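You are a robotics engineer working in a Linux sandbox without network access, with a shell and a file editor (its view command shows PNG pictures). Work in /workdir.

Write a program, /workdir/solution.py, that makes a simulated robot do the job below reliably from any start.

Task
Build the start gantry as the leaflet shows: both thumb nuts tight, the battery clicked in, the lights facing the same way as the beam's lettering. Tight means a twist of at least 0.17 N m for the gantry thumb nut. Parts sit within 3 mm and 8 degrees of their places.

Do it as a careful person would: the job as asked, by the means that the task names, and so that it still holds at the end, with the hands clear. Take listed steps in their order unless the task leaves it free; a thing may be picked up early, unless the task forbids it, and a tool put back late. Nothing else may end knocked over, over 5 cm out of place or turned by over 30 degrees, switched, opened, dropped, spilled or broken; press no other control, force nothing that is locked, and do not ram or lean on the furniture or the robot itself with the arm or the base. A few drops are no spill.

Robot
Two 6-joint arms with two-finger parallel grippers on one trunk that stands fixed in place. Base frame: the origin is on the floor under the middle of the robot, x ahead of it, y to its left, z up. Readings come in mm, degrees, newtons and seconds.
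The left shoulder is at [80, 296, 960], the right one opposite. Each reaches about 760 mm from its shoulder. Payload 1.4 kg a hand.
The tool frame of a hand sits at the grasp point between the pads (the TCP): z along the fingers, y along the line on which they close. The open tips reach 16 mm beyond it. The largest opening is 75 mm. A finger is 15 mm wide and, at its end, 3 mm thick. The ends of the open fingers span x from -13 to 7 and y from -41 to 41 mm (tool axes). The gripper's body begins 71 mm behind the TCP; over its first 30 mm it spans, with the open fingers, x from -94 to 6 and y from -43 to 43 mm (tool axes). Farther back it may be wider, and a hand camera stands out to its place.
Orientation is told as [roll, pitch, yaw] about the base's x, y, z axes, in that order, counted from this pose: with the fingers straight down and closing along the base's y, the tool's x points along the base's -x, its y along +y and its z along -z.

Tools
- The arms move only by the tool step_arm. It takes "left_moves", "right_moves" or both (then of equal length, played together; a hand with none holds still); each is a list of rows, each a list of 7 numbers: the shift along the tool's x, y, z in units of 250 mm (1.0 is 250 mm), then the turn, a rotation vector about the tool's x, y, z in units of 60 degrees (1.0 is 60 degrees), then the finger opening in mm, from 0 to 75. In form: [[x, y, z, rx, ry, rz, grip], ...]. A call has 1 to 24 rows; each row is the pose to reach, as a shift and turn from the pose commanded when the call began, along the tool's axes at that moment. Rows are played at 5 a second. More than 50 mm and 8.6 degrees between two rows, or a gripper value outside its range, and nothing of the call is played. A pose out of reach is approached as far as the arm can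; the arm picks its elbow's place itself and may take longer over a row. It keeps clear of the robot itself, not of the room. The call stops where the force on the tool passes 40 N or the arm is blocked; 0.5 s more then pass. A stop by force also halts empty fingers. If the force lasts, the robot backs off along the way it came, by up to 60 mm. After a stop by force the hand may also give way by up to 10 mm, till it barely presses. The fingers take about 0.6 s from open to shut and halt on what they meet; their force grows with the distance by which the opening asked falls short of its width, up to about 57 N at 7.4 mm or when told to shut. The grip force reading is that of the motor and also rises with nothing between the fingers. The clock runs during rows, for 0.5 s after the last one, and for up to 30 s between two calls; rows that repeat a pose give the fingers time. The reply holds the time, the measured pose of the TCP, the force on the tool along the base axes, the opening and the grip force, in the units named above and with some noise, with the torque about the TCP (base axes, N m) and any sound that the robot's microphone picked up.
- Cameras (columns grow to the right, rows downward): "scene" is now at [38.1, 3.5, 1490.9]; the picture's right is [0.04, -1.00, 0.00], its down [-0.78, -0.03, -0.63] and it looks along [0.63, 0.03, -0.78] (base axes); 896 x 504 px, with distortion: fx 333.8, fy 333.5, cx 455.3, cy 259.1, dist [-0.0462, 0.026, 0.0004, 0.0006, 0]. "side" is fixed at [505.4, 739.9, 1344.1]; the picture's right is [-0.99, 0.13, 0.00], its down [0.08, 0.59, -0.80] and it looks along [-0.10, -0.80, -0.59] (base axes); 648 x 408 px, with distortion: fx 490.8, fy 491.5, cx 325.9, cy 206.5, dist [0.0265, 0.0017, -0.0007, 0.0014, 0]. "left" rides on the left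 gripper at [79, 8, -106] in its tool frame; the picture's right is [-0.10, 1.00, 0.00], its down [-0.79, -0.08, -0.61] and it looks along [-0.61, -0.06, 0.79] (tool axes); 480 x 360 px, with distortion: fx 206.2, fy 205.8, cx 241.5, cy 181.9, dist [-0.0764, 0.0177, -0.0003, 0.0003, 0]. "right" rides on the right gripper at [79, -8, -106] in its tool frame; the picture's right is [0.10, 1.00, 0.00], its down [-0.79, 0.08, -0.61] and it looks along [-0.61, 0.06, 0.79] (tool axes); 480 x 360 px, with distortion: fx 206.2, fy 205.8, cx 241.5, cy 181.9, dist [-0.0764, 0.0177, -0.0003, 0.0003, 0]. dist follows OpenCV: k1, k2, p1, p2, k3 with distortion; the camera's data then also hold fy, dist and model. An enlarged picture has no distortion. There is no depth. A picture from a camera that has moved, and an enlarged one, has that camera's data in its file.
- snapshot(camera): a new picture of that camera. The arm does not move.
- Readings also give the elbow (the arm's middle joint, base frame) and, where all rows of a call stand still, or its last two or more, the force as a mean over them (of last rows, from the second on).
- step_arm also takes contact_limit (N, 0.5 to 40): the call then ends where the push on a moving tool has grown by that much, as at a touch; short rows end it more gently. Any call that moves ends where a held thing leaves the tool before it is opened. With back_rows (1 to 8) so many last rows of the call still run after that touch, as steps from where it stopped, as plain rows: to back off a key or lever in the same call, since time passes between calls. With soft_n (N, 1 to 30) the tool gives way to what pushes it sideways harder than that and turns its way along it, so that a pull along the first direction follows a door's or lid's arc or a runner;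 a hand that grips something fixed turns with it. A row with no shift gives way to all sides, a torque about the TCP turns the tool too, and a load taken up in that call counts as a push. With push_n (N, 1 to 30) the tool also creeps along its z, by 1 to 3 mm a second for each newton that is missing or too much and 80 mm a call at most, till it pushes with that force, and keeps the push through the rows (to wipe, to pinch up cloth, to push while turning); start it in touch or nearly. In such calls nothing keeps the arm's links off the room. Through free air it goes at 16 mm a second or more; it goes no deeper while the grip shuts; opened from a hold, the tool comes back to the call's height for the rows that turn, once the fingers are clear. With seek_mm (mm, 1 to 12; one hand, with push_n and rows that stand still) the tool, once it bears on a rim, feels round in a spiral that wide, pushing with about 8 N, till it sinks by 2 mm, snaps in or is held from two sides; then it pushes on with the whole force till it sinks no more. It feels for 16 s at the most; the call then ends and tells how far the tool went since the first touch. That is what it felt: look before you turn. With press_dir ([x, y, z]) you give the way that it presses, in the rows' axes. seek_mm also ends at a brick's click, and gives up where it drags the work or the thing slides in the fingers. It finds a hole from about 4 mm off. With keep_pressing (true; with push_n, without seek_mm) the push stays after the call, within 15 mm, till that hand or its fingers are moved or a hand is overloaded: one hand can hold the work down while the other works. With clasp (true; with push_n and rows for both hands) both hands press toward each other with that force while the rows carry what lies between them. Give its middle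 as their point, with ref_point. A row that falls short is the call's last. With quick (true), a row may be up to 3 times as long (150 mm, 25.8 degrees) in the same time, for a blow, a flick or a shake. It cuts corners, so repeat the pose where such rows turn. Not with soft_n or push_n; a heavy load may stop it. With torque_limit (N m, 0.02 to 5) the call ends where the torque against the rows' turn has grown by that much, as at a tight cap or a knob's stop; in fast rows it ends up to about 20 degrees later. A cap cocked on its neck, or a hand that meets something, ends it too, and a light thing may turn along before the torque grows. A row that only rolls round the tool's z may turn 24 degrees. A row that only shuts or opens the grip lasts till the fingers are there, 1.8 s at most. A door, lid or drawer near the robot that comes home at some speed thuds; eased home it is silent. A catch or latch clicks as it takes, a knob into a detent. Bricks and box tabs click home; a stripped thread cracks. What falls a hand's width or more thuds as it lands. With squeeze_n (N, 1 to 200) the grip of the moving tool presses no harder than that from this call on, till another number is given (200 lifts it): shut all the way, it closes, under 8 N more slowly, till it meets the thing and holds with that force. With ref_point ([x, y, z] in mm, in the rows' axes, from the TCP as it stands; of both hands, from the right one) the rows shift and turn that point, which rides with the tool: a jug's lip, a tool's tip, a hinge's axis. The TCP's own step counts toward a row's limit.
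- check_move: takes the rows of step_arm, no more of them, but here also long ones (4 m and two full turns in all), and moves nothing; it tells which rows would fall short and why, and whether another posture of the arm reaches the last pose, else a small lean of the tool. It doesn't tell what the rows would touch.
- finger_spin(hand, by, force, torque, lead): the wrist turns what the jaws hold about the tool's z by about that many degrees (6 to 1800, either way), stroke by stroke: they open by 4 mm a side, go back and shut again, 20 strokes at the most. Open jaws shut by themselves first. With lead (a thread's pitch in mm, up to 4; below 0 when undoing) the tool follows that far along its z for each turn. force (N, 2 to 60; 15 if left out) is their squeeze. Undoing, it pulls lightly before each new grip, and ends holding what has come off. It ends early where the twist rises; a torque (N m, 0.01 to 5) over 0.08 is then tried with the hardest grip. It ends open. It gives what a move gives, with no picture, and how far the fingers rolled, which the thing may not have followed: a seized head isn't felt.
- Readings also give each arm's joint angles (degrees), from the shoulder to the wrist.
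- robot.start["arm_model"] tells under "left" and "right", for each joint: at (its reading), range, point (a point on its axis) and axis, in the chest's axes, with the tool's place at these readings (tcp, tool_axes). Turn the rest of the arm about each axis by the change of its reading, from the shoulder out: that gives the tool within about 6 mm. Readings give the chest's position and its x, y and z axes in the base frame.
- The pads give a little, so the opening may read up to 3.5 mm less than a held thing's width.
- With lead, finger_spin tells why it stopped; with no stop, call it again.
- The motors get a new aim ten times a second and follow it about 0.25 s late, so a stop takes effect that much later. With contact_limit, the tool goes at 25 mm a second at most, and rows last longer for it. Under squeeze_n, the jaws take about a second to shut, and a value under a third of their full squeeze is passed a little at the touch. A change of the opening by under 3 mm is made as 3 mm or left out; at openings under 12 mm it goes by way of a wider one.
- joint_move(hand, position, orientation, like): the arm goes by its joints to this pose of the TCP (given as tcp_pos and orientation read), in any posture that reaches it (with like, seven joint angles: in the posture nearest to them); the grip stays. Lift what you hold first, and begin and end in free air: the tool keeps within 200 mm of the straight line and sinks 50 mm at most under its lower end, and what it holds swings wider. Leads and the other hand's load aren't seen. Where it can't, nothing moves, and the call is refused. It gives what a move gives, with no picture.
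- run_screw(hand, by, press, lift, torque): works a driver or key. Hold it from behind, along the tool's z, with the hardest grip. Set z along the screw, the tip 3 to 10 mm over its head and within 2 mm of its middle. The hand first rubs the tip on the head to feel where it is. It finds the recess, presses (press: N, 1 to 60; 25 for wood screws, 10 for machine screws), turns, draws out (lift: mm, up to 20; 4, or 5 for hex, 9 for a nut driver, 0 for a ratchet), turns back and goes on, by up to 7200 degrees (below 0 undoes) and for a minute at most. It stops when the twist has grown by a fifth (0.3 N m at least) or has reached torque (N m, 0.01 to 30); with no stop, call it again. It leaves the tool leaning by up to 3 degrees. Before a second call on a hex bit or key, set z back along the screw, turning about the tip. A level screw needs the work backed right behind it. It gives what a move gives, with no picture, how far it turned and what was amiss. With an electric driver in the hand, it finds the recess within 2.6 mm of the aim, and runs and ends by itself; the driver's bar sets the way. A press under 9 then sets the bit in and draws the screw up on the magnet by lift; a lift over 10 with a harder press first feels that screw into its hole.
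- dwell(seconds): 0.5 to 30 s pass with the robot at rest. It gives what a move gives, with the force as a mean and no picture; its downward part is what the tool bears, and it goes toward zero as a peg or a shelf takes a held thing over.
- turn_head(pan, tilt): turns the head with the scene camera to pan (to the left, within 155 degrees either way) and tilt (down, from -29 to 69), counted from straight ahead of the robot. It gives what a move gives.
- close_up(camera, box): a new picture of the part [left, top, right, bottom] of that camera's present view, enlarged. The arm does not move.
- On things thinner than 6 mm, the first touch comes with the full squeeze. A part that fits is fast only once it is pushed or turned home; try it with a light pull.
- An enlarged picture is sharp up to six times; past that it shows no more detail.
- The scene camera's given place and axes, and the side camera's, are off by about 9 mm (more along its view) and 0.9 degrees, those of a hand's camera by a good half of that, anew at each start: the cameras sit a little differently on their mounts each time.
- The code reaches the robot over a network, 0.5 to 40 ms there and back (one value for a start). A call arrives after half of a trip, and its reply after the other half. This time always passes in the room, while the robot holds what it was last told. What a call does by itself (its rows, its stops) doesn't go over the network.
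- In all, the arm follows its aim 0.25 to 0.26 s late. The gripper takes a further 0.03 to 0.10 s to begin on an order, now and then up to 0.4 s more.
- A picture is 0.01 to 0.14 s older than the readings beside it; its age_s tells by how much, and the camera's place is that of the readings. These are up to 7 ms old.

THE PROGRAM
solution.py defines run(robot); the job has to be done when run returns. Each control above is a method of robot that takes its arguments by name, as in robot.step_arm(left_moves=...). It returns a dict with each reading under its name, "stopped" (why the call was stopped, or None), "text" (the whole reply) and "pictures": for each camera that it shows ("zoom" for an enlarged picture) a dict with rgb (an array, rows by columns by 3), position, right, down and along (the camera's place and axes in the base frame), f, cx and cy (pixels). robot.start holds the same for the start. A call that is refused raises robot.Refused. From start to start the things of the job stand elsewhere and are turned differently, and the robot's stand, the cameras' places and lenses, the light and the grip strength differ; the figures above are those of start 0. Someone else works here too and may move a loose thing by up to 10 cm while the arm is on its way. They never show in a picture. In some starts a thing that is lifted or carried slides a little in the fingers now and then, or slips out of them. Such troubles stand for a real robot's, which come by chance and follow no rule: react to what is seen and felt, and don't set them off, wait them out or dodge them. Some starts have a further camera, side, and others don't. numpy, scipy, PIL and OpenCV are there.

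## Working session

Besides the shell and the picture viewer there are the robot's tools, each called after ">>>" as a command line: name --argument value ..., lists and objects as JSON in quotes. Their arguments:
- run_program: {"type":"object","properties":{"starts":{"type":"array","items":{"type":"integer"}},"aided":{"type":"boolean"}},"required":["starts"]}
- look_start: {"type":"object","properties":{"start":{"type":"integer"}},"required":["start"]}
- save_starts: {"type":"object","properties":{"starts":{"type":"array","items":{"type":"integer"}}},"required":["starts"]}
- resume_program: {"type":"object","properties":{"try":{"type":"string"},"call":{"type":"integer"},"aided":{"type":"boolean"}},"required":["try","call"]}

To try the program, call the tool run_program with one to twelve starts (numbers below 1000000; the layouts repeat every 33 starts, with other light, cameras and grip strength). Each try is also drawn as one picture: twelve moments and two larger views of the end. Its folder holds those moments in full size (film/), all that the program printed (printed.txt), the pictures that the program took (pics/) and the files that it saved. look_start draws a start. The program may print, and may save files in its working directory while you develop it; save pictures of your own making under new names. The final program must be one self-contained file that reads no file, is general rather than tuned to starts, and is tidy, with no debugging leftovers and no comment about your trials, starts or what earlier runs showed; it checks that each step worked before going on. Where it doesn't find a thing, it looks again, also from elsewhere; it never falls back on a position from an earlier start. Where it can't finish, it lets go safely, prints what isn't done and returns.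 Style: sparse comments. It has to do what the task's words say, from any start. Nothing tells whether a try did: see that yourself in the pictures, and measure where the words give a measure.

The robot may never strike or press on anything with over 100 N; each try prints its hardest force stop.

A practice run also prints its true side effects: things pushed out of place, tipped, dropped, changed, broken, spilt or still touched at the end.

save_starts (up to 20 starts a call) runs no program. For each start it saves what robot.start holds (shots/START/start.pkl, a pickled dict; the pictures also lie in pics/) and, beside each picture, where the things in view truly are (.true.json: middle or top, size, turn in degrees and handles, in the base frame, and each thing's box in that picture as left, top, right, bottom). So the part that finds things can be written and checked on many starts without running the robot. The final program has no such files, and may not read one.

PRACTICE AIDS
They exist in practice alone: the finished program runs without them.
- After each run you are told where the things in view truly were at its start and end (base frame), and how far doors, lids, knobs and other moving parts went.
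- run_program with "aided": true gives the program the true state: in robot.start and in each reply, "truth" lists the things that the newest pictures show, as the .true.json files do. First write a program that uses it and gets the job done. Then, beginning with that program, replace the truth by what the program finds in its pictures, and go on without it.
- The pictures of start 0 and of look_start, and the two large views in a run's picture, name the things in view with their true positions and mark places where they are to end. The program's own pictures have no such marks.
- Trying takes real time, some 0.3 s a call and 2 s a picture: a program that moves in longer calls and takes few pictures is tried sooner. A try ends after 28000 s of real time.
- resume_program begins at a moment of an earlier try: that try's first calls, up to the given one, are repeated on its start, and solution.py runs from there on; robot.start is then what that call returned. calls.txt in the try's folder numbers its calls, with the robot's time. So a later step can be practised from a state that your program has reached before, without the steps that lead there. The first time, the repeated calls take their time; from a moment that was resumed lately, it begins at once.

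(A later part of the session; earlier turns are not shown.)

```bash
cd /workdir && cat src/e_arm.py src/f_eyes.py
```

```text
# ---------------------------------------------------------------- moving the arms

# By joint, backward and forward: how far it trails its command, and the least one-row pulse that moves it.
TRAIL = np.array([[0.35, 1.3, 1.25, 0.95, 0.9, 0.9], [0.35, 1.3, 0.8, 0.9, 0.9, 0.9]]) * RAD
PULSE = np.array([[1.2, 2.05, 1.9, 1.0, 1.25, 1.15], [1.2, 1.55, 1.5, 1.0, 1.25, 1.15]]) * RAD
PULSE_GAIN = np.array([0.2, 0.57, 0.63, 0.29, 0.36, 0.33])
PULSE_NOISE = np.array([0.12, 0.06, 0.07, 0.04, 0.04, 0.04]) * RAD
JOINTS = np.arange(6)
CHOICES = np.array(list(itertools.product((0, 1), repeat=6))[1:], bool)


class Trouble(Exception):
    """A step went wrong."""


class Stopped(Trouble):
    """The robot ended a move early."""


def play(orders, **options):
    """Plays commanded joint angles, one a row, on one arm or on both; each comes with the way in which it ends."""
    poses = {arm: [arm.aim] for arm in orders}
    for row in zip(*(fk(arm.hand, np.array(commands)) for arm, (commands, _) in orders.items())):
        gaps = [gap(T, poses[arm][-1]) for arm, T in zip(orders, row)]
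        n = max(math.ceil(max(np.linalg.norm(d[:3]) / 48, np.linalg.norm(d[3:]) / (8.3 * RAD), 1)) for d in gaps)
        for arm, d in zip(orders, gaps):
            poses[arm] += [nudged(poses[arm][-1], d * (k + 1) / n) for k in range(n)]
    count = len(poses[arm])
    for first in range(1, count, 24):
        for arm in orders:
            steps = inv(arm.aim) @ np.array(poses[arm][first:first + 24])
            options[arm.hand + '_moves'] = np.array([[*(T[:3, 3] / 250), *(rotvec(T) / (60 * RAD)), arm.grip]
                                                     for T in steps]).tolist()
        reply = arm.robot.step_arm(**options)
        for arm, (_, way) in orders.items():
            arm.aim = poses[arm][first:first + 24][-1]
            arm.take(reply, way if first + 24 >= count and not reply['stopped'] else None)
        if reply['stopped']:
            for arm in orders:
                arm.regain()
            raise Stopped(reply['stopped'])


class Arm:
    """Moves one arm in its true joint angles, allowing for friction."""

    def __init__(self, robot, belief, hand):
        self.robot, self.belief, self.hand = robot, belief, hand
        self.aim = read_pose(robot.start, hand)
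        self.grip = min(75.0, robot.start[hand + '_width'])
        self.trail, self.pulse = TRAIL.copy(), PULSE.copy()
        self.take(robot.start)

    def take(self, reply, last_way=None):
        self.reply, self.width = reply, reply[self.hand + '_width']
        self.belief.moved(self.hand, read_joints(reply, self.hand), last_way)

    @property
    def q(self):
        return self.belief.joints(self.hand)

    @property
    def read(self):
        return self.belief.read[self.hand]

    @property
    def pose(self):
        return self.belief.pose(self.hand)

    def solve(self, T):
        return ik(self.hand, inv(self.belief.local['robot']) @ T)

    def send(self, commands, last_way=None, **options):
        play({self: (commands, last_way)}, **options)

    def regain(self):
        """Sets the commanded pose to the measured one."""
        position, orientation = (list(self.reply[self.hand + key]) for key in ('_tcp_pos', '_orientation'))
        self.aim = read_pose(self.reply, self.hand)
        try:
            self.take(self.robot.joint_move(hand=self.hand, position=position, orientation=orientation))
        except self.robot.Refused:
            pass

    def fingers(self, width, **options):
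        rows = 2 + round(abs(width - self.width) / 30)
        self.grip = float(width)
        self.send([self.read] * rows, **options)

    def commands(self, path):
        """Commands that lead the joints through these angles, and then let the push go; also the last way taken."""
        commands, here, way = [], self.q, np.zeros(6)
        for q in path:
            way = np.where(way * (q - here) > 0, way + q - here, q - here)
            sense = np.clip(way / (0.25 * RAD), -1, 1)
            wanted = q - self.belief.misreading(self.hand, q, sense)
            commands.append(wanted + sense * self.trail[(sense > 0).astype(int), JOINTS])
            here = q
        return commands + commands[-1:] * 2 + [wanted], way

    def follow(self, corners, speed=45.0, **options):
        """Goes through these joint angles at about `speed` mm a row."""
        path = [self.q]
        for q in corners:
            d = gap(fk(self.hand, q), fk(self.hand, path[-1]))
            n = max(np.linalg.norm(d[:3]), 6 * np.linalg.norm(d[3:]) / RAD, 5 * abs(q - path[-1]).max() / RAD, 1) / speed
            path += list(np.linspace(path[-1], q, math.ceil(n) + 1)[1:])
        commands, way = self.commands(path[1:])
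        self.send(commands, way, **options)
        late = np.clip((commands[-1] - self.read) * np.sign(way), -0.5 * RAD, 0.5 * RAD)
        self.trail[(way > 0).astype(int), JOINTS] += 0.15 * late * (abs(way) > 3 * RAD)
        self.trail = np.clip(self.trail, 0.4 * TRAIL, 1.8 * TRAIL)

    def path(self, poses):
        path = self.solve(np.array(poses))
        if room(path).min() < -3:
            raise Trouble(f"a pose is out of the {self.hand} arm's reach")
        return path

    def line(self, *poses, speed=15.0, **options):
        """Takes the tool straight from pose to pose."""
        steps = [self.pose]
        for T in poses:
            start, d = steps[-1], gap(T, steps[-1])
            n = math.ceil(max(np.linalg.norm(d[:3]), 3 * np.linalg.norm(d[3:]) / RAD, 1) / speed)
            steps += [nudged(start, d * (k + 1) / n) for k in range(n)]
        self.follow(self.path(steps[1:]), **options)

    def miss(self, T, point, tolerance):
        """How far the tool is from a pose, at a point of its own, in tolerances."""
        here = self.pose
        return np.r_[apply(T, point) - apply(here, point), gap(T, here)[3:]] / tolerance

    def settle(self, T, point=(0, 0, 0), across=0.8, up=1.2, tilt=1.5, yaw=1.5, tries=6):
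        """Edges up to a pose by short pulses, which move the joints by less than they would slip."""
        tolerance = np.array([across, across, up, tilt * RAD, tilt * RAD, yaw * RAD])
        for _ in range(tries):
            miss = self.miss(T, point, tolerance)
            if abs(miss).max() < 1:
                return True
            J = jacobian(self.hand, self.q, apply(self.pose, point)) / tolerance[:, None]
            effect, plans = np.linalg.norm(J, axis=0), []
            for used in CHOICES:
                step = np.zeros(6)
                A = J[:, used]
                step[used] = np.linalg.solve(A.T @ A + np.diag((0.2 * effect[used]) ** 2), A.T @ miss)
                noise = effect * (PULSE_NOISE + 0.2 * abs(step)) * used
                plans.append((((J @ step - miss) ** 2).sum() + (noise ** 2).sum(), step))
            step = min(plans, key=lambda plan: plan[0])[1]
            if abs(step).max() > 1.2 * RAD:
                self.line(T)
            else:
                self.tap(step)
        return abs(self.miss(T, point, tolerance)).max() < 1

    def tap(self, step):
        start, forward = self.read, (step > 0).astype(int)
        while True:
            push = np.sign(step) * (self.pulse[forward, JOINTS] + abs(step) / PULSE_GAIN)
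            d = gap(fk(self.hand, start + push), self.aim)
            if abs(step).max() < 0.05 * RAD or (np.linalg.norm(d[:3]) < 46 and np.linalg.norm(d[3:]) < 8 * RAD):
                break
            step = step * 0.85
        self.send([start + push, start + step])
        short = np.clip((abs(step) - (self.read - start) * np.sign(step)) / PULSE_GAIN, -0.6 * RAD, 0.6 * RAD)
        self.pulse[forward, JOINTS] += 0.45 * short * (step != 0)
        self.pulse = np.clip(self.pulse, 0.5 * PULSE, 2 * PULSE)

    def sink(self, depth, point=(0, 0, 0)):
        """Lowers a point of the tool softly, by the shoulder alone. Returns how far it sank."""
        before = apply(self.pose, point)
        step = np.zeros(6)
        step[1] = -depth / jacobian(self.hand, self.q, before)[2, 1]
        lead = np.sign(step) * self.trail[int(depth > 0)]
        self.send([self.read + lead + step * k for k in (0.3, 0.65, 1, 1)])
        return before[2] - apply(self.pose, point)[2]


# ---------------------------------------------------------------- the things

UPRIGHT, OVER = np.eye(3), rx(math.pi)
FACE_UP, FACE_DOWN, LEFT_DOWN, RIGHT_DOWN = (r(a * RAD) for r, a in ((rx, -90), (rx, 90), (ry, -90), (ry, 90)))
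ANY_FACE = [(R, 360) for R in (UPRIGHT, FACE_UP, FACE_DOWN, LEFT_DOWN, RIGHT_DOWN, OVER)]


def spins(n):
    return np.array([tf(R=rz(2 * math.pi * k / n)) for k in range(n)])


class Thing:
    """A shape with what is needed to find it and to handle it.

    Its colour shows along a spine of some girth. `rests` pairs each tilt in which it can lie with the turn that
    repeats it, `tippy` is the cost of putting it down so, and `twins` are the turns that leave it looking the same.
    A pinch is an axis, two corners 1 mm inside the block that the fingers take, and the points to take it at.
    """

    def __init__(self, shape, colour, spine, girth, rests, pinches=(), twins=spins(1), tippy=(0,) * 6):
        self.shape, self.colour, self.girth, self.rests = shape, colour, girth, rests
        self.pinches, self.twins, self.tippy = pinches, twins, tippy
        self.spine = np.atleast_2d(np.array(spine, float))


def all_things():
    def along(a, b, n=8):
        return np.linspace(a, b, n)

    never = np.inf
    things = {
        'leaflet': Thing(leaflet_shape(), WHITE, along((-210, 0, 0), (210, 0, 0)), 10, [(rz(-110 * RAD), 40)]),
        'base': Thing(base_shape(), CHEQUER, along((-90, 0, 5), (90, 0, 5)), 18, [(UPRIGHT, 180)], twins=spins(2)),
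        'beam': Thing(beam_shape(), BLUE, along((-130, 0, 10), (130, 0, 10)), 12, ANY_FACE[:3] + ANY_FACE[5:],
                      [(axis, (-50, -12, 1), (50, 12, 15), [(x, 0, 8)]) for axis, x in ((1, -2), (2, -13))],
                      tippy=(0, 0, 0, never)),
        'rack': Thing(rack_shape(), SHADE, along((-78, 0, 16), (78, 0, 16), 4), 5, [(rz(60 * RAD), 60)], twins=spins(2)),
        'battery': Thing(battery_shape(), DARK, (0, 0, 23), 12, ANY_FACE[1:] + ANY_FACE[:1],
                         [(axis, (-12, -7.5, 1), (12, 7.5, 45), [(0, 0, 24), (0, 0, 36)]) for axis in (0, 1)],
                         tippy=(0, never, 0.5, 0.5, never, 0.2)),
        'flag': Thing(flag_shape(), WHITE, (0, 0, 22), 8, ANY_FACE[:4],
                      [(axis, (-8, -8, 13), (8, 8, 33), [(0, 0, 25)]) for axis in (0, 1)], tippy=(2, 0, 0, never))}
    for name, colour in (('red', RED), ('yellow', YELLOW), ('green', GREEN)):
        things[name + ' light'] = Thing(light_shape(colour), colour, (0, 0, 26), 11, ANY_FACE,
                                        [(0, (-11, -9, 13), (11, 9, 39), [(0, 0, 29)]),
                                         (1, (-9, -12, 17), (9, 9, 37), [(0, -1.5, 29)])], tippy=(1, 0, 0.3, 0, 0, 0))
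    for number in '12':
        things['tower ' + number] = Thing(
            tower_shape(), GREY, along((0, 0, 10), (0, 0, 110)), 11, [(UPRIGHT, 90), (LEFT_DOWN, 180)],
            [(1, (-12, -11, 0), (12, 11, 120), [(0, 0, 108), (0, 0, 92), (0, 0, 70)])],
            np.vstack([spins(4), spins(4) @ tf((0, 0, TOWER), OVER)]), (0, never))
    for number in '12':
        things['nut ' + number] = Thing(nut_shape(), ORANGE, (0, 0, 8), 10, [(UPRIGHT, 1), (FACE_UP, 180)],
                                        [(1, (-5, -11.6, 0), (5, 11.6, 12), [(0, 0, 7.6)])], spins(24), (0, never))
    return things


# ---------------------------------------------------------------- looking

MOUNT = np.array([79.5, 7.75, -106.35])
SCENE = 'scene camera'
hand_model = functools.lru_cache(8)(lambda halves: hand_shape(halves / 2))


class Eyes:
    """Takes pictures, and brings the belief in line with what they show."""

    def __init__(self, robot, belief, arms, things):
        self.robot, self.belief, self.arms, self.things = robot, belief, arms, things
        self.known, self.wood = [], (195, 158, 104)
        self.lenses = {name + ' camera': picture for name, picture in robot.start['pictures'].items()}
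        for hand in SIDE:
            M = inv(read_pose(robot.start, hand)) @ camera_pose(self.lenses[hand + ' camera'])
            belief.put(hand + ' camera', hand, tf(MOUNT * (1, SIDE[hand], 1), M[:3, :3]), variance((4.5, 3, 5.5), 0.45))

    def face_table(self):
        self.robot.turn_head(pan=0, tilt=56)
        picture = self.robot.snapshot(camera='scene')['pictures']['scene']
        self.belief.put(SCENE, 'robot', camera_pose(picture), variance(8, 0.8))

    def shape(self, name):
        return hand_model(round(2 * self.arms[name].width)) if name in SIDE else self.things[name].shape

    def corners(self, name):
        return apply(self.belief.pose(name), self.shape(name).corners)

    def picture(self, camera, points=None, margin=0.0):
        """An enlarged picture that holds these points and `margin` mm round them; without points, the whole view."""
        lens, C = self.lenses[camera], self.belief.pose(camera)
        size = np.array(lens['rgb'].shape[1::-1])
        low, high = np.zeros(2), size
        if points is not None:
            c = apply(inv(C), np.atleast_2d(points))
            depth = np.maximum(c[:, 2:], 20)
            xy = c[:, :2] / depth
            r2 = np.minimum((xy ** 2).sum(1, keepdims=True), 2.5)
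            k1, k2 = lens.get('dist', (0, 0))[:2]
            uv = xy * (1 + k1 * r2 + k2 * r2 ** 2) * lens['f'] + (lens['cx'], lens['cy'])
            pad = margin * lens['f'] / depth
            low, high = np.clip((uv - pad).min(0), 0, size), np.clip((uv + pad).max(0), 0, size)
        half = size / 2 * np.clip(((high - low) / size).max(), 1 / 6, 1)
        middle = np.clip((low + high) / 2, half, size - half)
        box = [int(v) for v in np.r_[middle - half, middle + half]]
        view = View(self.robot.close_up(camera=camera.split()[0], box=box)['pictures']['zoom'], C, self.wood)
        view.camera, self.wood = camera, view.wood
        return view

    def blockers(self, view, name, centre, reach):
        """What may stand between the camera and a ball."""
        eye, found = view.pose[:3, 3], []
        way, distance = unit(centre - eye), np.linalg.norm(centre - eye)
        for other in self.known + list(SIDE):
            if other == name:
                continue
            shape, T = self.shape(other), self.belief.pose(other)
            if other in SIDE and not view.camera.startswith(other):
                shape, T = Balls(*arm_balls(other, self.arms[other].q, self.arms[other].width)), tf()
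            d = apply(T, shape.centre) - eye
            t = np.clip(d @ way, 0, distance)
            if np.linalg.norm(d - t * way) < shape.reach + reach * t / distance:
                found.append((shape, T))
        return found

    def spread(self, camera, name):
        """By how many millimetres the thing's outline may be off across the view."""
        T, shape = self.belief.pose(name), self.shape(name)
        cov, eye = self.belief.doubt(camera, name), self.belief.pose(camera)[:3, 3]
        worst = 0.0
        for p in apply(T, shape.centre + 0.5 * np.diag(np.ptp(shape.corners, axis=0))) if name not in SIDE else [T[:3, 3]]:
            way = unit(p - eye)
            A = (np.eye(3) - np.outer(way, way)) @ lever(p - T[:3, 3])[:3]
            worst = max(worst, np.linalg.eigvalsh(A @ cov @ A.T)[-1])
        return math.sqrt(worst)

    def measure(self, views, name, least=0.6, start=None):
        """Fits a known thing in the pictures: True if it is there, False if it isn't, None if it is out of sight."""
        camera, shape, T = views[0].camera, self.shape(name), self.belief.pose(name)
        for view in views:
            view.pose = self.belief.pose(camera)
        blockers = self.blockers(views[0], name, apply(T, shape.centre), shape.reach + 20)
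        if probes(views[0], shape, T, blockers, 3)[1].clip(0).sum() < 60:
            return None
        cov, spread = self.belief.doubt(camera, name), self.spread(camera, name)
        prior = np.linalg.inv(3 * cov + variance(0.3, 0.15))
        best = fit(views, shape, T if start is None else start, prior, blockers, np.clip(1.5 * spread, 0.8, 2.4), T)
        if best.length < 25:
            return None
        if spread > 1.6 or best.backed < least + 0.1:
            sight = unit(T[:3, 3] - views[0].pose[:3, 3])
            twist = 1.2 * math.sqrt(sight @ cov[3:, 3:] @ sight)
            for k in (0, -1, 1) if twist * shape.reach > 3 else (0,):
                start = nudged(T, np.r_[0, 0, 0, k * twist * cov[3:, 3:] @ sight / (sight @ cov[3:, 3:] @ sight)])
                start = slide(views[0], shape, start, 4 + 3 * spread, blockers)
                best = max(best, fit(views, shape, start, prior, blockers, 2.4, T), key=lambda f: f.score)
        self.trace(views, name, best, blockers)  #D
        if best.backed < least or best.coloured < 0:
            return False
        self.accept(camera, name, best)
        return True

    def gone(self, view, name):
        """Whether a picture shows the thing's place, without the thing."""
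        shape, T = self.shape(name), self.belief.pose(name)
        view.pose, centre = self.belief.pose(view.camera), apply(T, shape.centre)
        blockers = self.blockers(view, name, centre, shape.reach + 10)
        uv, area, _ = probes(view, shape, T)
        distance = np.linalg.norm(centre - view.pose[:3, 3])
        if not view.holds(uv, 8).all() or distance > 2.2 * view.f or centre[2] > view.pose[2, 3] - 0.4 * distance:
            return False
        T = slide(view, shape, T, 3 + 3 * self.spread(view.camera, name), blockers)
        (score,), seen = match(view, shape, T, blockers=blockers)
        return seen > 0.7 * area.clip(0).sum() and score < -0.15 * seen

    def accept(self, camera, name, seen):
        C = self.belief.pose(camera)
        noise = np.linalg.inv(seen.information + np.linalg.inv(variance(1e3, 1e3))) + variance(0.1, 0.06)
        off = gap(seen.pose, self.belief.pose(name))
        surprise = off @ np.linalg.solve(self.belief.doubt(camera, name) + noise, off)
        if surprise > 25:
            noise = noise + self.belief.excuse(camera, name, off)
        self.belief.observe(camera, name, inv(C) @ seen.pose, np.linalg.inv(axes(C).T @ noise @ axes(C)))

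    def check_fingers(self, hand):
        view = self.picture(hand + ' camera', [apply(self.belief.pose(hand), (0, y, z))
                                               for y in (-40, 40) for z in (-40, 16)], 10)
        return self.measure([view], hand)

    def overview(self):
        return self.picture(SCENE, [(x, y, TABLE) for x in (170, 850) for y in (-620, 560)])

    def find_table(self, view):
        """Finds the table by its far edge and right end, and the leaflet by the notch that it makes in that edge."""
        grid = np.stack(np.meshgrid(np.arange(200, 1000, 4.0), np.arange(-800, 600, 4.0)), -1)
        uv = view.project(lifted(grid.reshape(-1, 2), TABLE))[0].reshape(grid.shape)
        wood = cv2.morphologyEx((sample(view.colour(WOOD), uv) * view.holds(uv) > 0.5).astype(np.uint8),
                                cv2.MORPH_OPEN, np.ones((5, 5)))
        labels = cv2.connectedComponents(wood)[1]
        top = labels == np.bincount(labels[labels > 0], minlength=2)[1:].argmax() + 1
        if top.sum() < 4000:
            raise Trouble('the table was not seen')
        edge = np.array([row[on][-1] for row, on in zip(grid, top) if on.any()])
        R = max((rz(a * RAD)[:2, :2] for a in np.arange(-15, 15.1, 0.5)),
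                key=lambda R: np.exp(-abs(edge @ R[:, 0] - np.percentile(edge @ R[:, 0], 88)) / 5).sum())
        corner = R @ (np.percentile(edge @ R[:, 0], 88), np.percentile(grid[top] @ R[:, 1], 0.3))
        T = tf(np.r_[corner, TABLE], rz(heading(R)))
        seen = fit([view], table_shape(), T, np.linalg.inv(variance((15, 15, 4), (0.4, 0.4, 2))), (), 16)
        self.trace([view], 'table', seen, ())  #D
        self.belief.put('table', None, T, variance((40, 40, 0.1), (0.01, 0.01, 10)))
        self.accept(SCENE, 'table', seen._replace(information=np.linalg.inv(variance((4, 4, 8), (2, 2, 0.5)))))
        depth, along = ((edge - corner) @ R).T
        notch = (depth < -70) & (depth > -300) & (along > 60) & (along < TABLE_WIDTH - 60)
        if notch.sum() > 40:
            self.find(view, 'leaflet', [np.r_[np.median(edge[notch], axis=0), TABLE]])

    def on_table(self, points, margin):
        x, y, _ = apply(inv(self.belief.pose('table')), points).T
        return (x < -margin) & (x > margin - TABLE_DEPTH) & (y > margin) & (y < TABLE_WIDTH - margin)

    def suspects(self, view, name, count):
        """The spots on the table where a picture shows the thing's colour, and no known thing accounts for it."""
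        thing, free = self.things[name], np.ones(view.size[::-1], np.float32)
        for other in self.known:
            for block, half in self.shape(other).blocks if other != name else ():
                uv, depth = view.project(apply(self.belief.pose(other) @ block, (half + 1.5) * CUBE))
                if depth.min() > 20:
                    cv2.fillConvexPoly(free, cv2.convexHull(uv.astype(np.int32)), 0.4 * (other[:-1] == name[:-1]))
        heat = view.colour(thing.colour) * free
        heat = view.blurred(heat, 0.6 * thing.girth) - 1.5 * view.blurred(heat, 2.2 * thing.girth)
        heat *= np.minimum(4 * view.blurred(view.colour(WOOD), 3 * thing.girth), 1)
        for hand, arm in self.arms.items():
            P, radii = arm_balls(hand, arm.q, arm.width)
            radii = radii + 3 + 2 * math.sqrt(np.trace(self.belief.doubt(view.camera, hand)[:3, :3]) / 3)
            for (u, v), depth, radius in zip(*view.project(P), radii):
                if depth > 2 * radius + 20:
                    cv2.circle(heat, (int(u), int(v)), int(radius * view.f / depth), 0, -1)
        step = min(8, thing.girth)
        grid = lifted(np.stack(np.meshgrid(np.arange(150, 900, step), np.arange(-650, 620, step)), -1).reshape(-1, 2), 0)
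        grid = grid[self.on_table(grid, 0)]
        reach = np.linalg.norm(thing.spine[-1] - thing.spine[0]) / 2
        best, spots = np.zeros(len(grid)), grid.copy()
        for R, period in thing.rests[:2 if thing.colour == GREY else 1]:
            level = reach > 0 and abs((R @ unit(thing.spine[-1] - thing.spine[0]))[2]) < 0.5
            span = min(period, 180) * RAD
            for yaw in np.linspace(0, span, math.ceil(span * reach / thing.girth * 1.5) if level else 1, endpoint=False):
                spine = apply(resting(thing.shape, rz(yaw) @ R, (0, 0)), thing.spine)
                uv = view.project((grid[:, None] + spine).reshape(-1, 3))[0].reshape(len(grid), -1, 2)
                score = np.sqrt((sample(heat, uv.swapaxes(0, 1)).T * view.holds(uv)).clip(0)).mean(1) ** 2
                spots[score > best] = grid[score > best] + spine.mean(0)
                best = np.maximum(best, score)
        for other in self.known:
            if other != name and other[:-1] == name[:-1]:
                best[np.linalg.norm((spots - self.corners(other).mean(0))[:, :2], axis=1) < 24] = 0
        found = []
        while len(found) < count and best.max() > 0.03:
            found.append(spots[best.argmax()].copy())
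            best[np.linalg.norm((spots - found[-1])[:, :2], axis=1) < 30 + 0.4 * reach] = 0
        return found

    def identify(self, view, name, point, span):
        """The best fit of a thing that rests on the table near a point."""
        thing = self.things[name]
        blockers = self.blockers(view, name, point, thing.shape.reach + span)
        tried = [self.examine(view, name, T, span, blockers)
                 for T in guesses(view, thing.shape, thing.rests, thing.spine.mean(0), point, span, blockers, min(8, 2 * len(thing.rests)))]
        best = max(tried, key=lambda f: f.score + (f.pose[2, :3] @ thing.rests[0][0][2] > 0.9) * (4 + 0.05 * f.length))
        self.trace([view], name, best, blockers, tried)  #D
        return best

    def examine(self, view, name, T, span, blockers):
        shape = self.shape(name)
        T = slide(view, shape, T, span / 5, blockers, level=True)
        prior = np.linalg.inv(variance((10, 10, 5), (1.5, 1.5, 12)))
        return fit([view], shape, T, prior, blockers, 1.5 + shape.reach / 60)

    def find(self, view, name, points=None):
        """Searches a picture for a thing that rests on the table, and looks closer at what may be it."""
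        thing, found = self.things[name], []
        view.pose = self.belief.pose(view.camera)
        span = 12 + 0.2 * thing.shape.reach
        for point in points or self.suspects(view, name, 4):
            close = self.picture(view.camera, point, span + (1.1 if len(thing.spine) > 1 else 1.5) * thing.shape.reach)
            found.append(self.identify(close, name, point, span))
            if found[-1].backed > 0.7 and found[-1].coloured > 0.3 and found[-1].length > 60:
                break
        found = [f for f in found if f.backed > D('minb', 0.55) and f.coloured > 0 and f.length > 40]
        if found:
            self.lay(view.camera, name, max(found, key=lambda f: f.score))
        return bool(found)

    def lay(self, camera, name, seen):
        """Starts afresh with a thing that was seen resting on the table."""
        self.belief.put(name, None, seen.pose, np.zeros((6, 6)))
        self.lay_as_is(name, 40, 30)
        self.accept(camera, name, seen)
        if name not in self.known:
            self.known.append(name)

    def lay_as_is(self, name, shift=3, yaw=5):
        shape, T = self.shape(name), self.belief.pose(name)
        R = max((R for R, _ in self.things[name].rests), key=lambda R: max(R[2] @ (T @ S)[2, :3] for S in self.things[name].twins))
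        T = T @ max(self.things[name].twins[::-1], key=lambda S: round(R[2] @ (T @ S)[2, :3], 3) + 1e-4 * np.trace(S))
        self.belief.put(name, None, resting(shape, rz(heading(T[:3, :3] @ R.T)) @ R, apply(T, shape.centre)), np.zeros((6, 6)))
        lying = R[2, 2] < 0.9
        self.belief.loosen(name, variance((shift, shift, 0.3 + 0.3 * lying), (0.2 + lying, 0.2 + lying, yaw)), shape.centre)

    def trace(self, *a): pass  #D
```

```bash
cd /workdir && cat src/g_plan.py src/h_job.py
```

```text
# ---------------------------------------------------------------- room to move

FINGER = np.array([(16, -4.65, 2.7), (2.4, -16.9, 5.15), (-11, -29.7, 7.6), (-45, -56, 21.7), (-62, -80, 25)])
BODY = np.array([(-44, 0, z, 33) for z in (-110, -140, -170)] + [(90, 0, -118, 24), (60, 0, -125, 14), (35, 0, -128, 14),
                                                                  (10, 0, -130, 14)], float)
LIMBS = ((1, (0, 0, 264), 50), (2, (80, 0, 50), 45), (2, (160, 0, 60), 42), (3, (0, 0, 0), 45), (3, (35, 0, 55), 38),
         (3, (74, 0, 20), 38), (3, (74, 0, 68), 36))


@functools.lru_cache(32)
def hand_balls(width):
    """Balls that fill the hand, as x, y, z and radius in the tool's frame; the fingers' come first."""
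    balls = []
    for z, n in ((14.6, 3), (8.5, 3), (2.4, 4), (-4, 4), (-11, 4), (-21, 4), (-32, 4), (-45, 3)):
        back, thick = (np.interp(z, FINGER[::-1, 0], FINGER[::-1, k]) for k in (1, 2))
        balls += [(x, side * (width + thick) / 2, z, thick / 2) for side in (1, -1)
                  for x in np.linspace(back + thick / 2, 6.5 - thick / 2, n)]
    half = max(43, width / 2 + 25) - 16
    balls += [(x, y, -76, 20) for x in np.linspace(-77, -11, 4) for y in np.linspace(-half, half, 4)]
    return np.vstack([balls, BODY])


FINGER_BALLS = 58


def arm_balls(hand, q, width, load=np.zeros((0, 4))):
    """The middles and radii of the balls that fill an arm and its load, for one set of joint angles or for many."""
    frames, own = links(hand, q), np.vstack([hand_balls(round(width)), load])
    P = own[:, :3] @ frames[6][..., :3, :3].swapaxes(-1, -2) + frames[6][..., None, :3, 3]
    limbs = np.stack([frames[j][..., :3, :3] @ np.array(p, float) + frames[j][..., :3, 3] for j, p, _ in LIMBS], -2)
    return np.concatenate([P, limbs], -2), np.r_[own[:, 3], [r for _, _, r in LIMBS]]


class Balls:
    """An arm as something that hides things."""

    def __init__(self, P, radii):
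        self.P, self.radii = P[::2], np.maximum(radii[::2], 5) + 6
        self.centre = (P.min(0) + P.max(0)) / 2
        self.reach = np.linalg.norm(P - self.centre, axis=1).max() + 50

    def hides(self, points, eye):
        rays, d = points - eye, self.P - eye
        lengths = (rays ** 2).sum(1)[:, None]
        along = rays @ d.T
        t = np.clip(along / lengths, 0, 1)
        return ((d ** 2).sum(1) - 2 * t * along + t * t * lengths < self.radii ** 2).any(1)


ROBOT_BLOCKS = [(tf((-75, 0, 446)), np.array([225, 400, 447.0])), (tf((-20, 0, 1250)), np.array([90, 110, 360.0]))]


def block_distance(P, T, half):
    d = abs((P - T[:3, 3]) @ T[:3, :3]) - half
    d, inside = np.maximum(d, 0), np.minimum(np.maximum(np.maximum(d[..., 0], d[..., 1]), d[..., 2]), 0)
    return np.sqrt(np.einsum('...i,...i', d, d)) + inside


def shape_balls(shape, T):
    """Balls that hold a shape's blocks, in the frame in which it has the pose T."""
    balls = []
    for B, half in shape.blocks:
        pitch = max(np.sort(half)[1], 6) if np.sort(half)[0] > 4 else 6
        counts = np.maximum(np.round(half / pitch), 1).astype(int)
        cells = itertools.product(*(((np.arange(n) + 0.5) / n * 2 - 1) * h for n, h in zip(counts, half)))
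        balls += [np.r_[apply(T @ B, p), 0.8 * np.linalg.norm(half / counts)] for p in cells]
    return np.array(balls)


class World:
    """What one arm has to keep clear of, in the robot's frame."""

    def __init__(self, eyes, hand, poses, other_q=None):
        belief, other = eyes.belief, eyes.arms[OTHER[hand]]
        self.hand, self.back = hand, inv(belief.pose('robot'))
        self.table = self.back @ belief.pose('table')
        self.other = arm_balls(other.hand, other.q if other_q is None else other_q, other.width)
        self.things = []
        for name, T in poses.items():
            shape, T = eyes.shape(name), self.back @ T
            corners = apply(T, shape.corners)
            self.things.append((corners.min(0), corners.max(0), 5 * (name == 'leaflet'),
                                [(T @ B, half) for B, half in shape.blocks]))

    def clearance(self, q, width, load=np.zeros((0, 4)), enough=25):
        """For each set of joint angles, the millimetres to spare; the fingers need least and may go near the table."""
        P, radii = arm_balls(self.hand, q, width, load)
        radii = radii + np.r_[[0] * FINGER_BALLS, [4] * (len(radii) - FINGER_BALLS - len(LIMBS) - len(load)),
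                              [0] * len(load), [8] * len(LIMBS)]
        x, y, z = np.moveaxis((P - self.table[:3, 3]) @ self.table[:3, :3], -1, 0)
        z = z - radii
        z[:, :FINGER_BALLS] = np.minimum(5 * z[:, :FINGER_BALLS] - 6, z[:, :FINGER_BALLS] + 6)
        spare = np.minimum(np.minimum(np.minimum(-x, y) - radii - 5, z), enough).ravel()
        P, radii = P.reshape(-1, 3), np.tile(radii, len(q))
        x, y, z, span = *P.T, radii + enough
        robot = [((-300, -400, 0), (150, 400, 1600), 8, ROBOT_BLOCKS)]
        for lo, hi, margin, blocks in self.things + robot:
            near = np.nonzero((z - span < hi[2]) & (x - span < hi[0]) & (x + span > lo[0]) & (y - span < hi[1])
                              & (y + span > lo[1]))[0]
            for T, half in blocks if len(near) else ():
                spare[near] = np.minimum(spare[near], block_distance(P[near], T, half) - radii[near] - margin)
        Q, sizes = self.other
        near = np.nonzero((y - span < Q[:, 1].max() + 70) & (y + span > Q[:, 1].min() - 70))[0]
        if len(near):
            spare[near] = np.minimum(spare[near], (cdist(P[near], Q[::2]) - sizes[::2]).min(1) - radii[near] - 20)
        return spare.reshape(len(q), -1).min(1)

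    def cost(self, poses, width, rise=30, rough=False):
        """What it costs to hold the tool at each pose, to back out of it and to rise from it; infinite if it can't."""
        poses = self.back @ poses
        cost, left = np.full(len(poses), np.inf), np.nonzero(poses[:, 2, 2] < 0.3)[0]
        moves = [(0, 0)] + [(40, 0), (0, rise), (20, 0), (0, rise / 3), (0, rise * 2 / 3)][:0 if rough else 3 + 2 * (rise > 50)]
        joints, spare, angles = np.full(len(poses), 99.0), np.full(len(poses), 12.0), []
        for back, up in moves:
            angles.append(np.zeros((len(poses), 6)))
            angles[-1][left] = ik(self.hand, raised(poses[left], up) @ tf((0, 0, -back)))
            joints[left] = np.minimum(joints[left], room(angles[-1][left]) - 5 * rough)
            left = left[joints[left] > 2.5]
        for q in angles if not rough else ():
            if len(left):
                spare[left] = np.minimum(spare[left], self.clearance(q[left], width, enough=12))
                left = left[spare[left] > 0.8]
        cost[left] = 5 / (joints[left] - 1) + 3 / spare[left] + 0.5 * (1 + poses[left, 2, 2])
        return cost

    def route(self, start, end, width, load=np.zeros((0, 4))):
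        """Joint angles to pass on a clear way between two postures."""
        ends = self.clearance(np.array([start, end]), width, load)
        places = fk(self.hand, np.array([start, end]))[:, :3, 3]

        def shortfall(q):
            away = cdist(fk(self.hand, q)[:, :3, 3], places) + 60 * cdist(q, [start, end])
            return np.minimum((ends - 1.5 - 0.1 * abs(ends) + 0.14 * away).min(1), 20) - self.clearance(q, width, load)

        def clear(a, b):
            return shortfall(np.linspace(a, b, 3 + int(np.abs(b - a) @ JOINT_ARMS / 22))[1:-1]).max() <= 0

        if clear(start, end):
            return [end]
        random = np.random.default_rng(0)
        trees = [[[start]], [[end]]]
        for spread in np.geomspace(0.12, 0.9, 14):
            share = random.uniform(-0.1, 1.1, (40, 1)).clip(0, 1)
            vias = start + share * (end - start) + spread * (random.normal(size=(40, 6)) * (0.5, 0.5, 0.6, 1, 0.7, 0.8)
                                                             - (0, 0.5, 0.3, -0.6, 0, 0))
            vias = vias[room(vias) > 1]
            vias = vias[shortfall(vias) <= -2] if len(vias) else vias
            for via in sorted(vias, key=lambda v: (abs(v - start) + abs(v - end)) @ JOINT_ARMS)[:10]:
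                joined = []
                for tree in trees:
                    nearest = sorted(tree[1:], key=lambda path: abs(path[-1] - via) @ JOINT_ARMS)[:2]
                    joined += [path for path in [next((p for p in tree[:1] + nearest if clear(p[-1], via)), None)] if path]
                    if joined and joined[-1][0] is tree[0][0]:
                        tree.append(joined[-1] + [via])
                if len(joined) == 2:
                    return joined[0][1:] + [via] + joined[1][::-1]
        raise Trouble(f'no clear way was found for the {self.hand} arm')


JOINT_ARMS = np.array([450, 450, 400, 250, 170, 110.0])


# ---------------------------------------------------------------- grasps

OPENING = 14
PAD = np.array([(x, 0, z) for z in np.arange(-13, 16, 2.0) for x in np.arange(-29.5, 6, 2.0)
                if x > np.interp(z, FINGER[::-1, 0], FINGER[::-1, 1])])


class Grasps:
    """The ways to pinch a thing: the tool's pose in its frame, the width between the fingers, and a cost."""

    def __init__(self, thing):
        found = []
        for axis, low, high, points in thing.pinches:
            width, flat = high[axis] - low[axis] + 2, [k for k in range(3) if k != axis]
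            signs = (1,) if len(thing.twins) > 1 else (1, -1)
            for sign, angle, point, depth in itertools.product(signs, range(0, 360, 15), points, (11, 7, 2, -5)):
                y = sign * np.eye(3)[axis]
                z = -np.eye(3)[flat[1]]
                R = np.c_[np.cross(y, z), y, z] @ ry(angle * RAD)
                G = tf(point, R) @ tf((max(0, 2.5 - 0.3 * depth), 0, -depth))
                on = apply(G, PAD)[:, flat]
                area = 4 * ((on > np.array(low)[flat]) & (on < np.array(high)[flat])).all(1).sum()
                if area >= 60 and self.fits(thing.shape, G, width):
                    found.append((G, width, 90 / min(area, 320)))
        self.poses, self.widths, self.costs = (np.array(a) for a in zip(*found))

    @staticmethod
    def fits(shape, G, width):
        for opening, back, least in ((0, 0, -0.5), (OPENING, 0, 2), (OPENING, 15, 2), (OPENING, 30, 2)):
            balls = hand_balls(round(width + opening))
            P = apply(G @ tf((0, 0, -back)), balls[:, :3])
            radii = balls[:, 3] + 4 * (np.arange(len(balls)) >= FINGER_BALLS)
            if min((block_distance(P, T, half) - radii).min() for T, half in shape.blocks) < least:
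                return False
        return True

    def table(self, world, poses, rise=30, only=None, rough=False):
        """The cost of each grasp on the thing at each of these poses."""
        cost = np.full((len(poses), len(self.poses)), np.inf)
        for width in np.unique(self.widths):
            which = np.nonzero((self.widths == width) & (True if only is None else only))[0]
            tools = (np.array(poses)[:, None] @ self.poses[which]).reshape(-1, 4, 4)
            cost[:, which] = world.cost(tools, width + OPENING, rise, rough).reshape(len(poses), -1)
        return cost

    def above_table(self, T):
        """Which grasps keep the hand above the table."""
        balls = hand_balls(40)
        tools = T @ self.poses
        return (tools[:, 2, :3] @ balls[:, :3].T + tools[:, 2, 3:] - balls[:, 3]).min(1) > TABLE + 1.2


def plan(worlds, thing, grasps, start, goals, rise, spots):
    """The first move that leads to a goal: hand, grasp, the twin that it takes, and where to put the thing down first."""
    twins = start @ thing.twins
    picks = {hand: grasps.table(world, twins) + grasps.costs for hand, world in worlds.items()}
    first = np.array([picks[hand].min(0) for hand in worlds])
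    last = np.array([grasps.table(world, goals, rise).min(0) for world in worlds.values()])
    if not (np.isfinite(first).any() and np.isfinite(last).any()):
        return None

    def move(cost, stop):
        h, g = np.unravel_index(cost.argmin(), cost.shape)
        hand = list(worlds)[h]
        return Move(hand, g, thing.twins[picks[hand][:, g].argmin()], stop, cost.min())

    best = move(first + last, None)
    if best.cost < first.min() + last.min() + REGRASP:
        return best
    stops, extra, costs = [], [], []
    for (R, period), tippy in zip(thing.rests, thing.tippy):
        if tippy < np.inf:
            poses = [resting(thing.shape, rz(yaw * RAD) @ R, xy) for xy in spots for yaw in range(0, period, 30)]
            twins = np.array(poses)[:, None] @ thing.twins
            rough = [[grasps.table(world, twins[:, k], only=grasps.above_table(twins[0, k]), rough=True)
                      for k in range(len(thing.twins))] for world in worlds.values()]
            stops, extra, costs = stops + poses, extra + [tippy] * len(poses), costs + [np.min(rough, axis=1)]
    if not stops:
        return best if np.isfinite(best.cost) else None
    costs, extra, checked = np.concatenate(costs, axis=1), np.array(extra) + REGRASP, set()
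    for _ in range(80):
        onward, then = last, []
        for _ in range(2):
            then.append((costs + (onward + grasps.costs)[:, None]).min((0, 2)) + extra)
            onward = np.minimum(last, (costs + then[-1][:, None]).min(1))
        total = costs + first[:, None] + then[-1][:, None]
        n = total.min((0, 2)).argmin()
        if total.min() >= best.cost:
            break
        h, g = np.unravel_index((costs[:, n] + onward + grasps.costs).argmin(), last.shape)
        unchecked = ({n} | ({(costs[h, :, g] + then[0]).argmin()} if onward[h, g] < last[h, g] else set())) - checked
        if not unchecked:
            return move(total[:, n], stops[n])
        for k in unchecked:
            costs[:, k] = [grasps.table(world, stops[k] @ thing.twins).min(0) for world in worlds.values()]
        checked |= unchecked
    return best if np.isfinite(best.cost) else None


REGRASP = 2.0
Move = collections.namedtuple('Move', 'hand grasp twin stop cost')


# ---------------------------------------------------------------- handling

PARKED = {hand: np.array([22 * side, -25, 30, 70, 0, 0]) * RAD for hand, side in SIDE.items()}
GAZE = np.array([-math.sin(25 * RAD), 0, math.cos(25 * RAD)])
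SCENERY = ('leaflet', 'rack')


def backed_off(T, distance):
    return T @ tf((0, 0, -distance))


def nearest_twin(thing, T, wanted):
    """The symmetry by which a pose comes nearest to another."""
    return max(thing.twins, key=lambda S: np.trace(wanted[:3, :3].T @ T[:3, :3] @ S[:3, :3]))


class Hands:
    """Finds, picks up, carries and puts down the things."""

    def __init__(self, robot):
        self.robot, self.belief, self.things = robot, Belief(), all_things()
        self.arms = {hand: Arm(robot, self.belief, hand) for hand in SIDE}
        self.eyes = Eyes(robot, self.belief, self.arms, self.things)
        self.grasps = {name: Grasps(thing) for name, thing in self.things.items() if thing.pinches}

    def pose(self, name):
        return self.belief.pose(name)

    def held(self, hand):
        return next((name for name in self.eyes.known if self.belief.parent[name] == hand), None)

    def layout(self, *without):
        return {name: self.pose(name) for name in self.eyes.known
                if name not in without and self.belief.parent[name] not in SIDE}

    def worlds(self, layout):
        return {hand: World(self.eyes, hand, layout, PARKED[OTHER[hand]]) for hand in SIDE}

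    def travel(self, hand, q, width=None):
        arm, name = self.arms[hand], self.held(hand)
        load = shape_balls(self.things[name].shape, self.belief.local[name]) if name else np.zeros((0, 4))
        path = World(self.eyes, hand, self.layout()).route(arm.q, q, max(arm.width, width or 0), load)
        if width:
            arm.grip = float(width)
        arm.follow(path, 36 if name else 45)

    def park(self, hand):
        if abs(self.arms[hand].q - PARKED[hand]).max() > 8 * RAD:
            self.travel(hand, PARKED[hand])

    def look(self, hand, *names, least=0.6):
        """Measures the first thing in a picture of its own, and the others if they show in it."""
        camera = hand + ' camera'
        view = self.eyes.picture(camera, self.eyes.corners(names[0]), 6 + 3 * self.eyes.spread(camera, names[0]))
        return [self.eyes.measure([view], name, least) for name in names][0]

    def viewpoints(self, hand, point, distance, margin):
        """Postures from which the hand's camera sees a point, the easiest first."""
        arm, world = self.arms[hand], World(self.eyes, hand, self.layout())
        poses = np.array([tf(point, rz(way * RAD) @ ry(lean * RAD) @ rz(roll * RAD) @ OVER)
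                          for way in range(0, 360, 30) for lean in (10, 30, 50) for roll in range(0, 360, 30)])
        poses = poses @ tf(-MOUNT - distance * GAZE)
        q = arm.solve(poses)
        cameras = (poses @ tf(MOUNT))[:, :3, 3]
        good = (room(q) > 6) & (cameras[:, 2] - point[2] > 0.6 * distance)
        good[good] = world.clearance(q[good], arm.width, enough=margin + 1) > margin if good.any() else []
        for name, T in self.layout().items():
            good[good] = ~self.things[name].shape.hides(apply(inv(T), cameras[good]), apply(inv(T), point + (0, 0, 25)))
        return sorted(q[good], key=lambda q: abs(q - arm.q) @ JOINT_ARMS + 2000 / room(q))

    def survey(self):
        """Looks over the table with the head's camera, for things not yet found and things that have moved."""
        view = self.eyes.overview()
        self.review(view)
        for name in self.things:
            if name not in self.eyes.known:
                self.eyes.find(view, name)

    def review(self, view):
        for name in list(self.eyes.known):
            if self.belief.parent[name] is None and name not in SCENERY and self.eyes.gone(view, name):
                self.note(f'{name} seems gone in {view.camera}')  #D
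                self.eyes.known.remove(name)
                self.eyes.find(view, name)

    def calibrate(self, hand):
        """Learns where the hand's camera sits and how the joints misread, from the fingers and from the base."""
        arm, taken = self.arms[hand], []
        self.park(OTHER[hand])
        for along in (40, 0, 80, 40, 0):
            point = self.pose('base')[:3, 3] + (0, along * SIDE[hand], 10)
            options = self.viewpoints(hand, point, 290, 20 if taken else 45)[:25]
            if options:
                self.travel(hand, max(options, key=lambda q: min([abs(q - t)[2:].sum() for t in taken], default=0)), 60)
                self.eyes.check_fingers(hand)
                if self.look(hand, 'base', least=0.68):
                    taken.append(arm.q)
            if len(taken) == 3:
                return
        if not taken:
            raise Trouble(f'the {hand} camera did not make out the base')

    def recognise(self, hand, name):
        """Makes sure of how a thing lies, from close by. Returns whether it lies about as believed."""
        thing, camera, before = self.things[name], hand + ' camera', self.pose(name)
        span = 6 + 2.5 * self.eyes.spread(camera, name)
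        view = self.eyes.picture(camera, self.eyes.corners(name), span + 10)
        seen = self.eyes.identify(view, name, apply(before, thing.spine.mean(0)), span)
        if seen.backed < 0.62 or seen.coloured < 0.1:
            return bool(self.eyes.measure([view], name))
        seen = seen._replace(pose=seen.pose @ nearest_twin(thing, seen.pose, before))
        if np.linalg.norm(gap(seen.pose, before)[3:]) > 25 * RAD:
            self.eyes.lay(camera, name, seen)
            return False
        return bool(self.eyes.measure([view], name, start=seen.pose))

    def approach(self, hand, name, G, width):
        """Brings the open fingers round a thing, looking at it on the way."""
        arm = self.arms[hand]
        world, tool = World(self.eyes, hand, self.layout()), self.pose(name) @ G
        hovers = arm.solve(np.array([raised(backed_off(tool, back), up) for back, up in ((85, 10), (40, 45), (60, 0), (40, 0))]))
        self.travel(hand, next((q for q in hovers if room(q) > 2 and world.clearance(q[None], width)[0] > 8), hovers[-1]), width)
        if name != 'base' and not self.recognise(hand, name):
            raise Trouble(f'the {name} does not lie as expected')
        self.review(self.eyes.picture(hand + ' camera'))
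        for back in (24, 0):
            if name not in self.eyes.known or np.isinf(World(self.eyes, hand, self.layout(name)).cost((self.pose(name) @ G)[None], width)[0]):
                raise Trouble(f'the {name} is not free to be taken so')
            tool = self.pose(name) @ G
            arm.line(*([backed_off(tool, 40), backed_off(tool, back)] if back else [raised(tool, 1.5)]))
            if self.look(hand, name) is False:
                raise Trouble(f'the {name} is no longer there')
            if back:
                arm.settle(backed_off(self.pose(name) @ G, back), across=2.5, up=3, tilt=3, yaw=3, tries=2)
        arm.settle(self.pose(name) @ G, across=1.2, up=1.0, tilt=2.5, yaw=3, tries=4)

    def pick(self, name, hand, grasp, twin):
        arm, grasps, belief = self.arms[hand], self.grasps[name], self.belief
        G, width = grasps.poses[grasp], grasps.widths[grasp]
        belief.relabel(name, twin)
        self.park(OTHER[hand])
        self.approach(hand, name, G, width + OPENING)
        self.note(f'grasp off {gap(arm.pose, self.pose(name) @ G) / SC}')  #D
        arm.fingers(0, squeeze_n=SQUEEZE)
        arm.fingers(0)
        self.note(f'width {arm.width} of {width} force {arm.reply[hand + "_finger_force"]}')  #D
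        if not width - 5 < arm.width < width + 2.5:
            arm.fingers(width + OPENING)
            self.withdraw(hand)
            belief.loosen(name, variance((6, 6, 0), (0, 0, 15)))
            raise Trouble(f'the fingers did not shut on the {name}')
        belief.hand_over(name, hand)
        belief.loosen(name, variance((0.7, 3, 0.7), (3, 1.5, 4)), G[:3, 3])
        square = np.cross(belief.local[name][:3, :3] @ G[:3, 1], EY)
        centre = apply(belief.local[name], G[:3, 3])
        squared = tf(centre * (1, 0, 1), turn(square)) @ tf(-centre) @ belief.local[name]
        M = lever(centre - squared[:3, 3])
        belief.observe(hand, name, squared, M.T @ np.linalg.inv(variance((1e3, 0.3, 1e3), (0.6, 1e3, 0.6))) @ M)
        arm.line(raised(arm.pose, 28), speed=10)
        self.check_hold(hand, name)

    def check_hold(self, hand, name):
        """Measures the thing in the fingers, where it may have slid."""
        arm = self.arms[hand]
        self.belief.loosen(name, variance((0.5, 0.05, 0.5), (0.1, 1, 0.1)), inv(self.belief.local[name])[:3, 3])
        if arm.width > 8 and self.look(hand, name) is not False:
            return
        self.belief.loosen(name, variance((5, 0.3, 5), (1, 12, 1)), inv(self.belief.local[name])[:3, 3])
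        if arm.width < 8 or not self.look(hand, name, least=0.55):
            raise Trouble(f'the {name} has slipped')

    def withdraw(self, hand):
        """Backs the open hand out along its fingers, or upward where that is freer."""
        arm, world = self.arms[hand], World(self.eyes, hand, self.layout())
        options = []
        for back, up in ((40, 0), (30, 20), (25, 0), (0, 35), (0, 20)):
            q = arm.solve(np.array([raised(backed_off(arm.pose, back * k), up * k) for k in (0.3, 0.6, 1)]))
            if room(q).min() > 0:
                options.append((min(world.clearance(q, arm.width).min(), 3) - 0.1 * len(options), back, up))
        if options:
            _, back, up = max(options)
            arm.line(raised(backed_off(arm.pose, back), up), speed=12)

    def release(self, hand, name, parent):
        arm = self.arms[hand]
        arm.fingers(arm.width + 5)
        self.belief.hand_over(name, parent)
        arm.fingers(arm.width + OPENING - 3)
        self.withdraw(hand)

    def put_down(self, name, hand, T):
        arm, thing = self.arms[hand], self.things[name]

        def tool(height):
            return raised(T, height) @ inv(self.belief.local[name])

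        self.travel(hand, arm.path([tool(28)])[0])
        self.check_hold(hand, name)
        self.look(hand, 'base')
        arm.line(tool(6), speed=8)
        arm.settle(tool(5), across=5, up=2.5, tilt=1.5, yaw=6, tries=3)
        point = apply(self.belief.local[name], thing.shape.centre)
        for _ in range(5):
            height = self.eyes.corners(name)[:, 2].min() - TABLE
            step = np.clip(height + 1.5, 3, 8)
            if arm.sink(step, point) < 0.55 * step:
                break
        self.note(f'put down at height {self.eyes.corners(name)[:, 2].min() - TABLE:.1f}')  #D
        self.release(hand, name, None)
        self.eyes.lay_as_is(name)
        if not self.recognise(hand, name):
            raise Trouble(f'the {name} does not lie as it was put down')

    def note(self, text):  #D
        print(f'{self.robot.t:5.0f} {text}')  #D


SQUEEZE = 200
```

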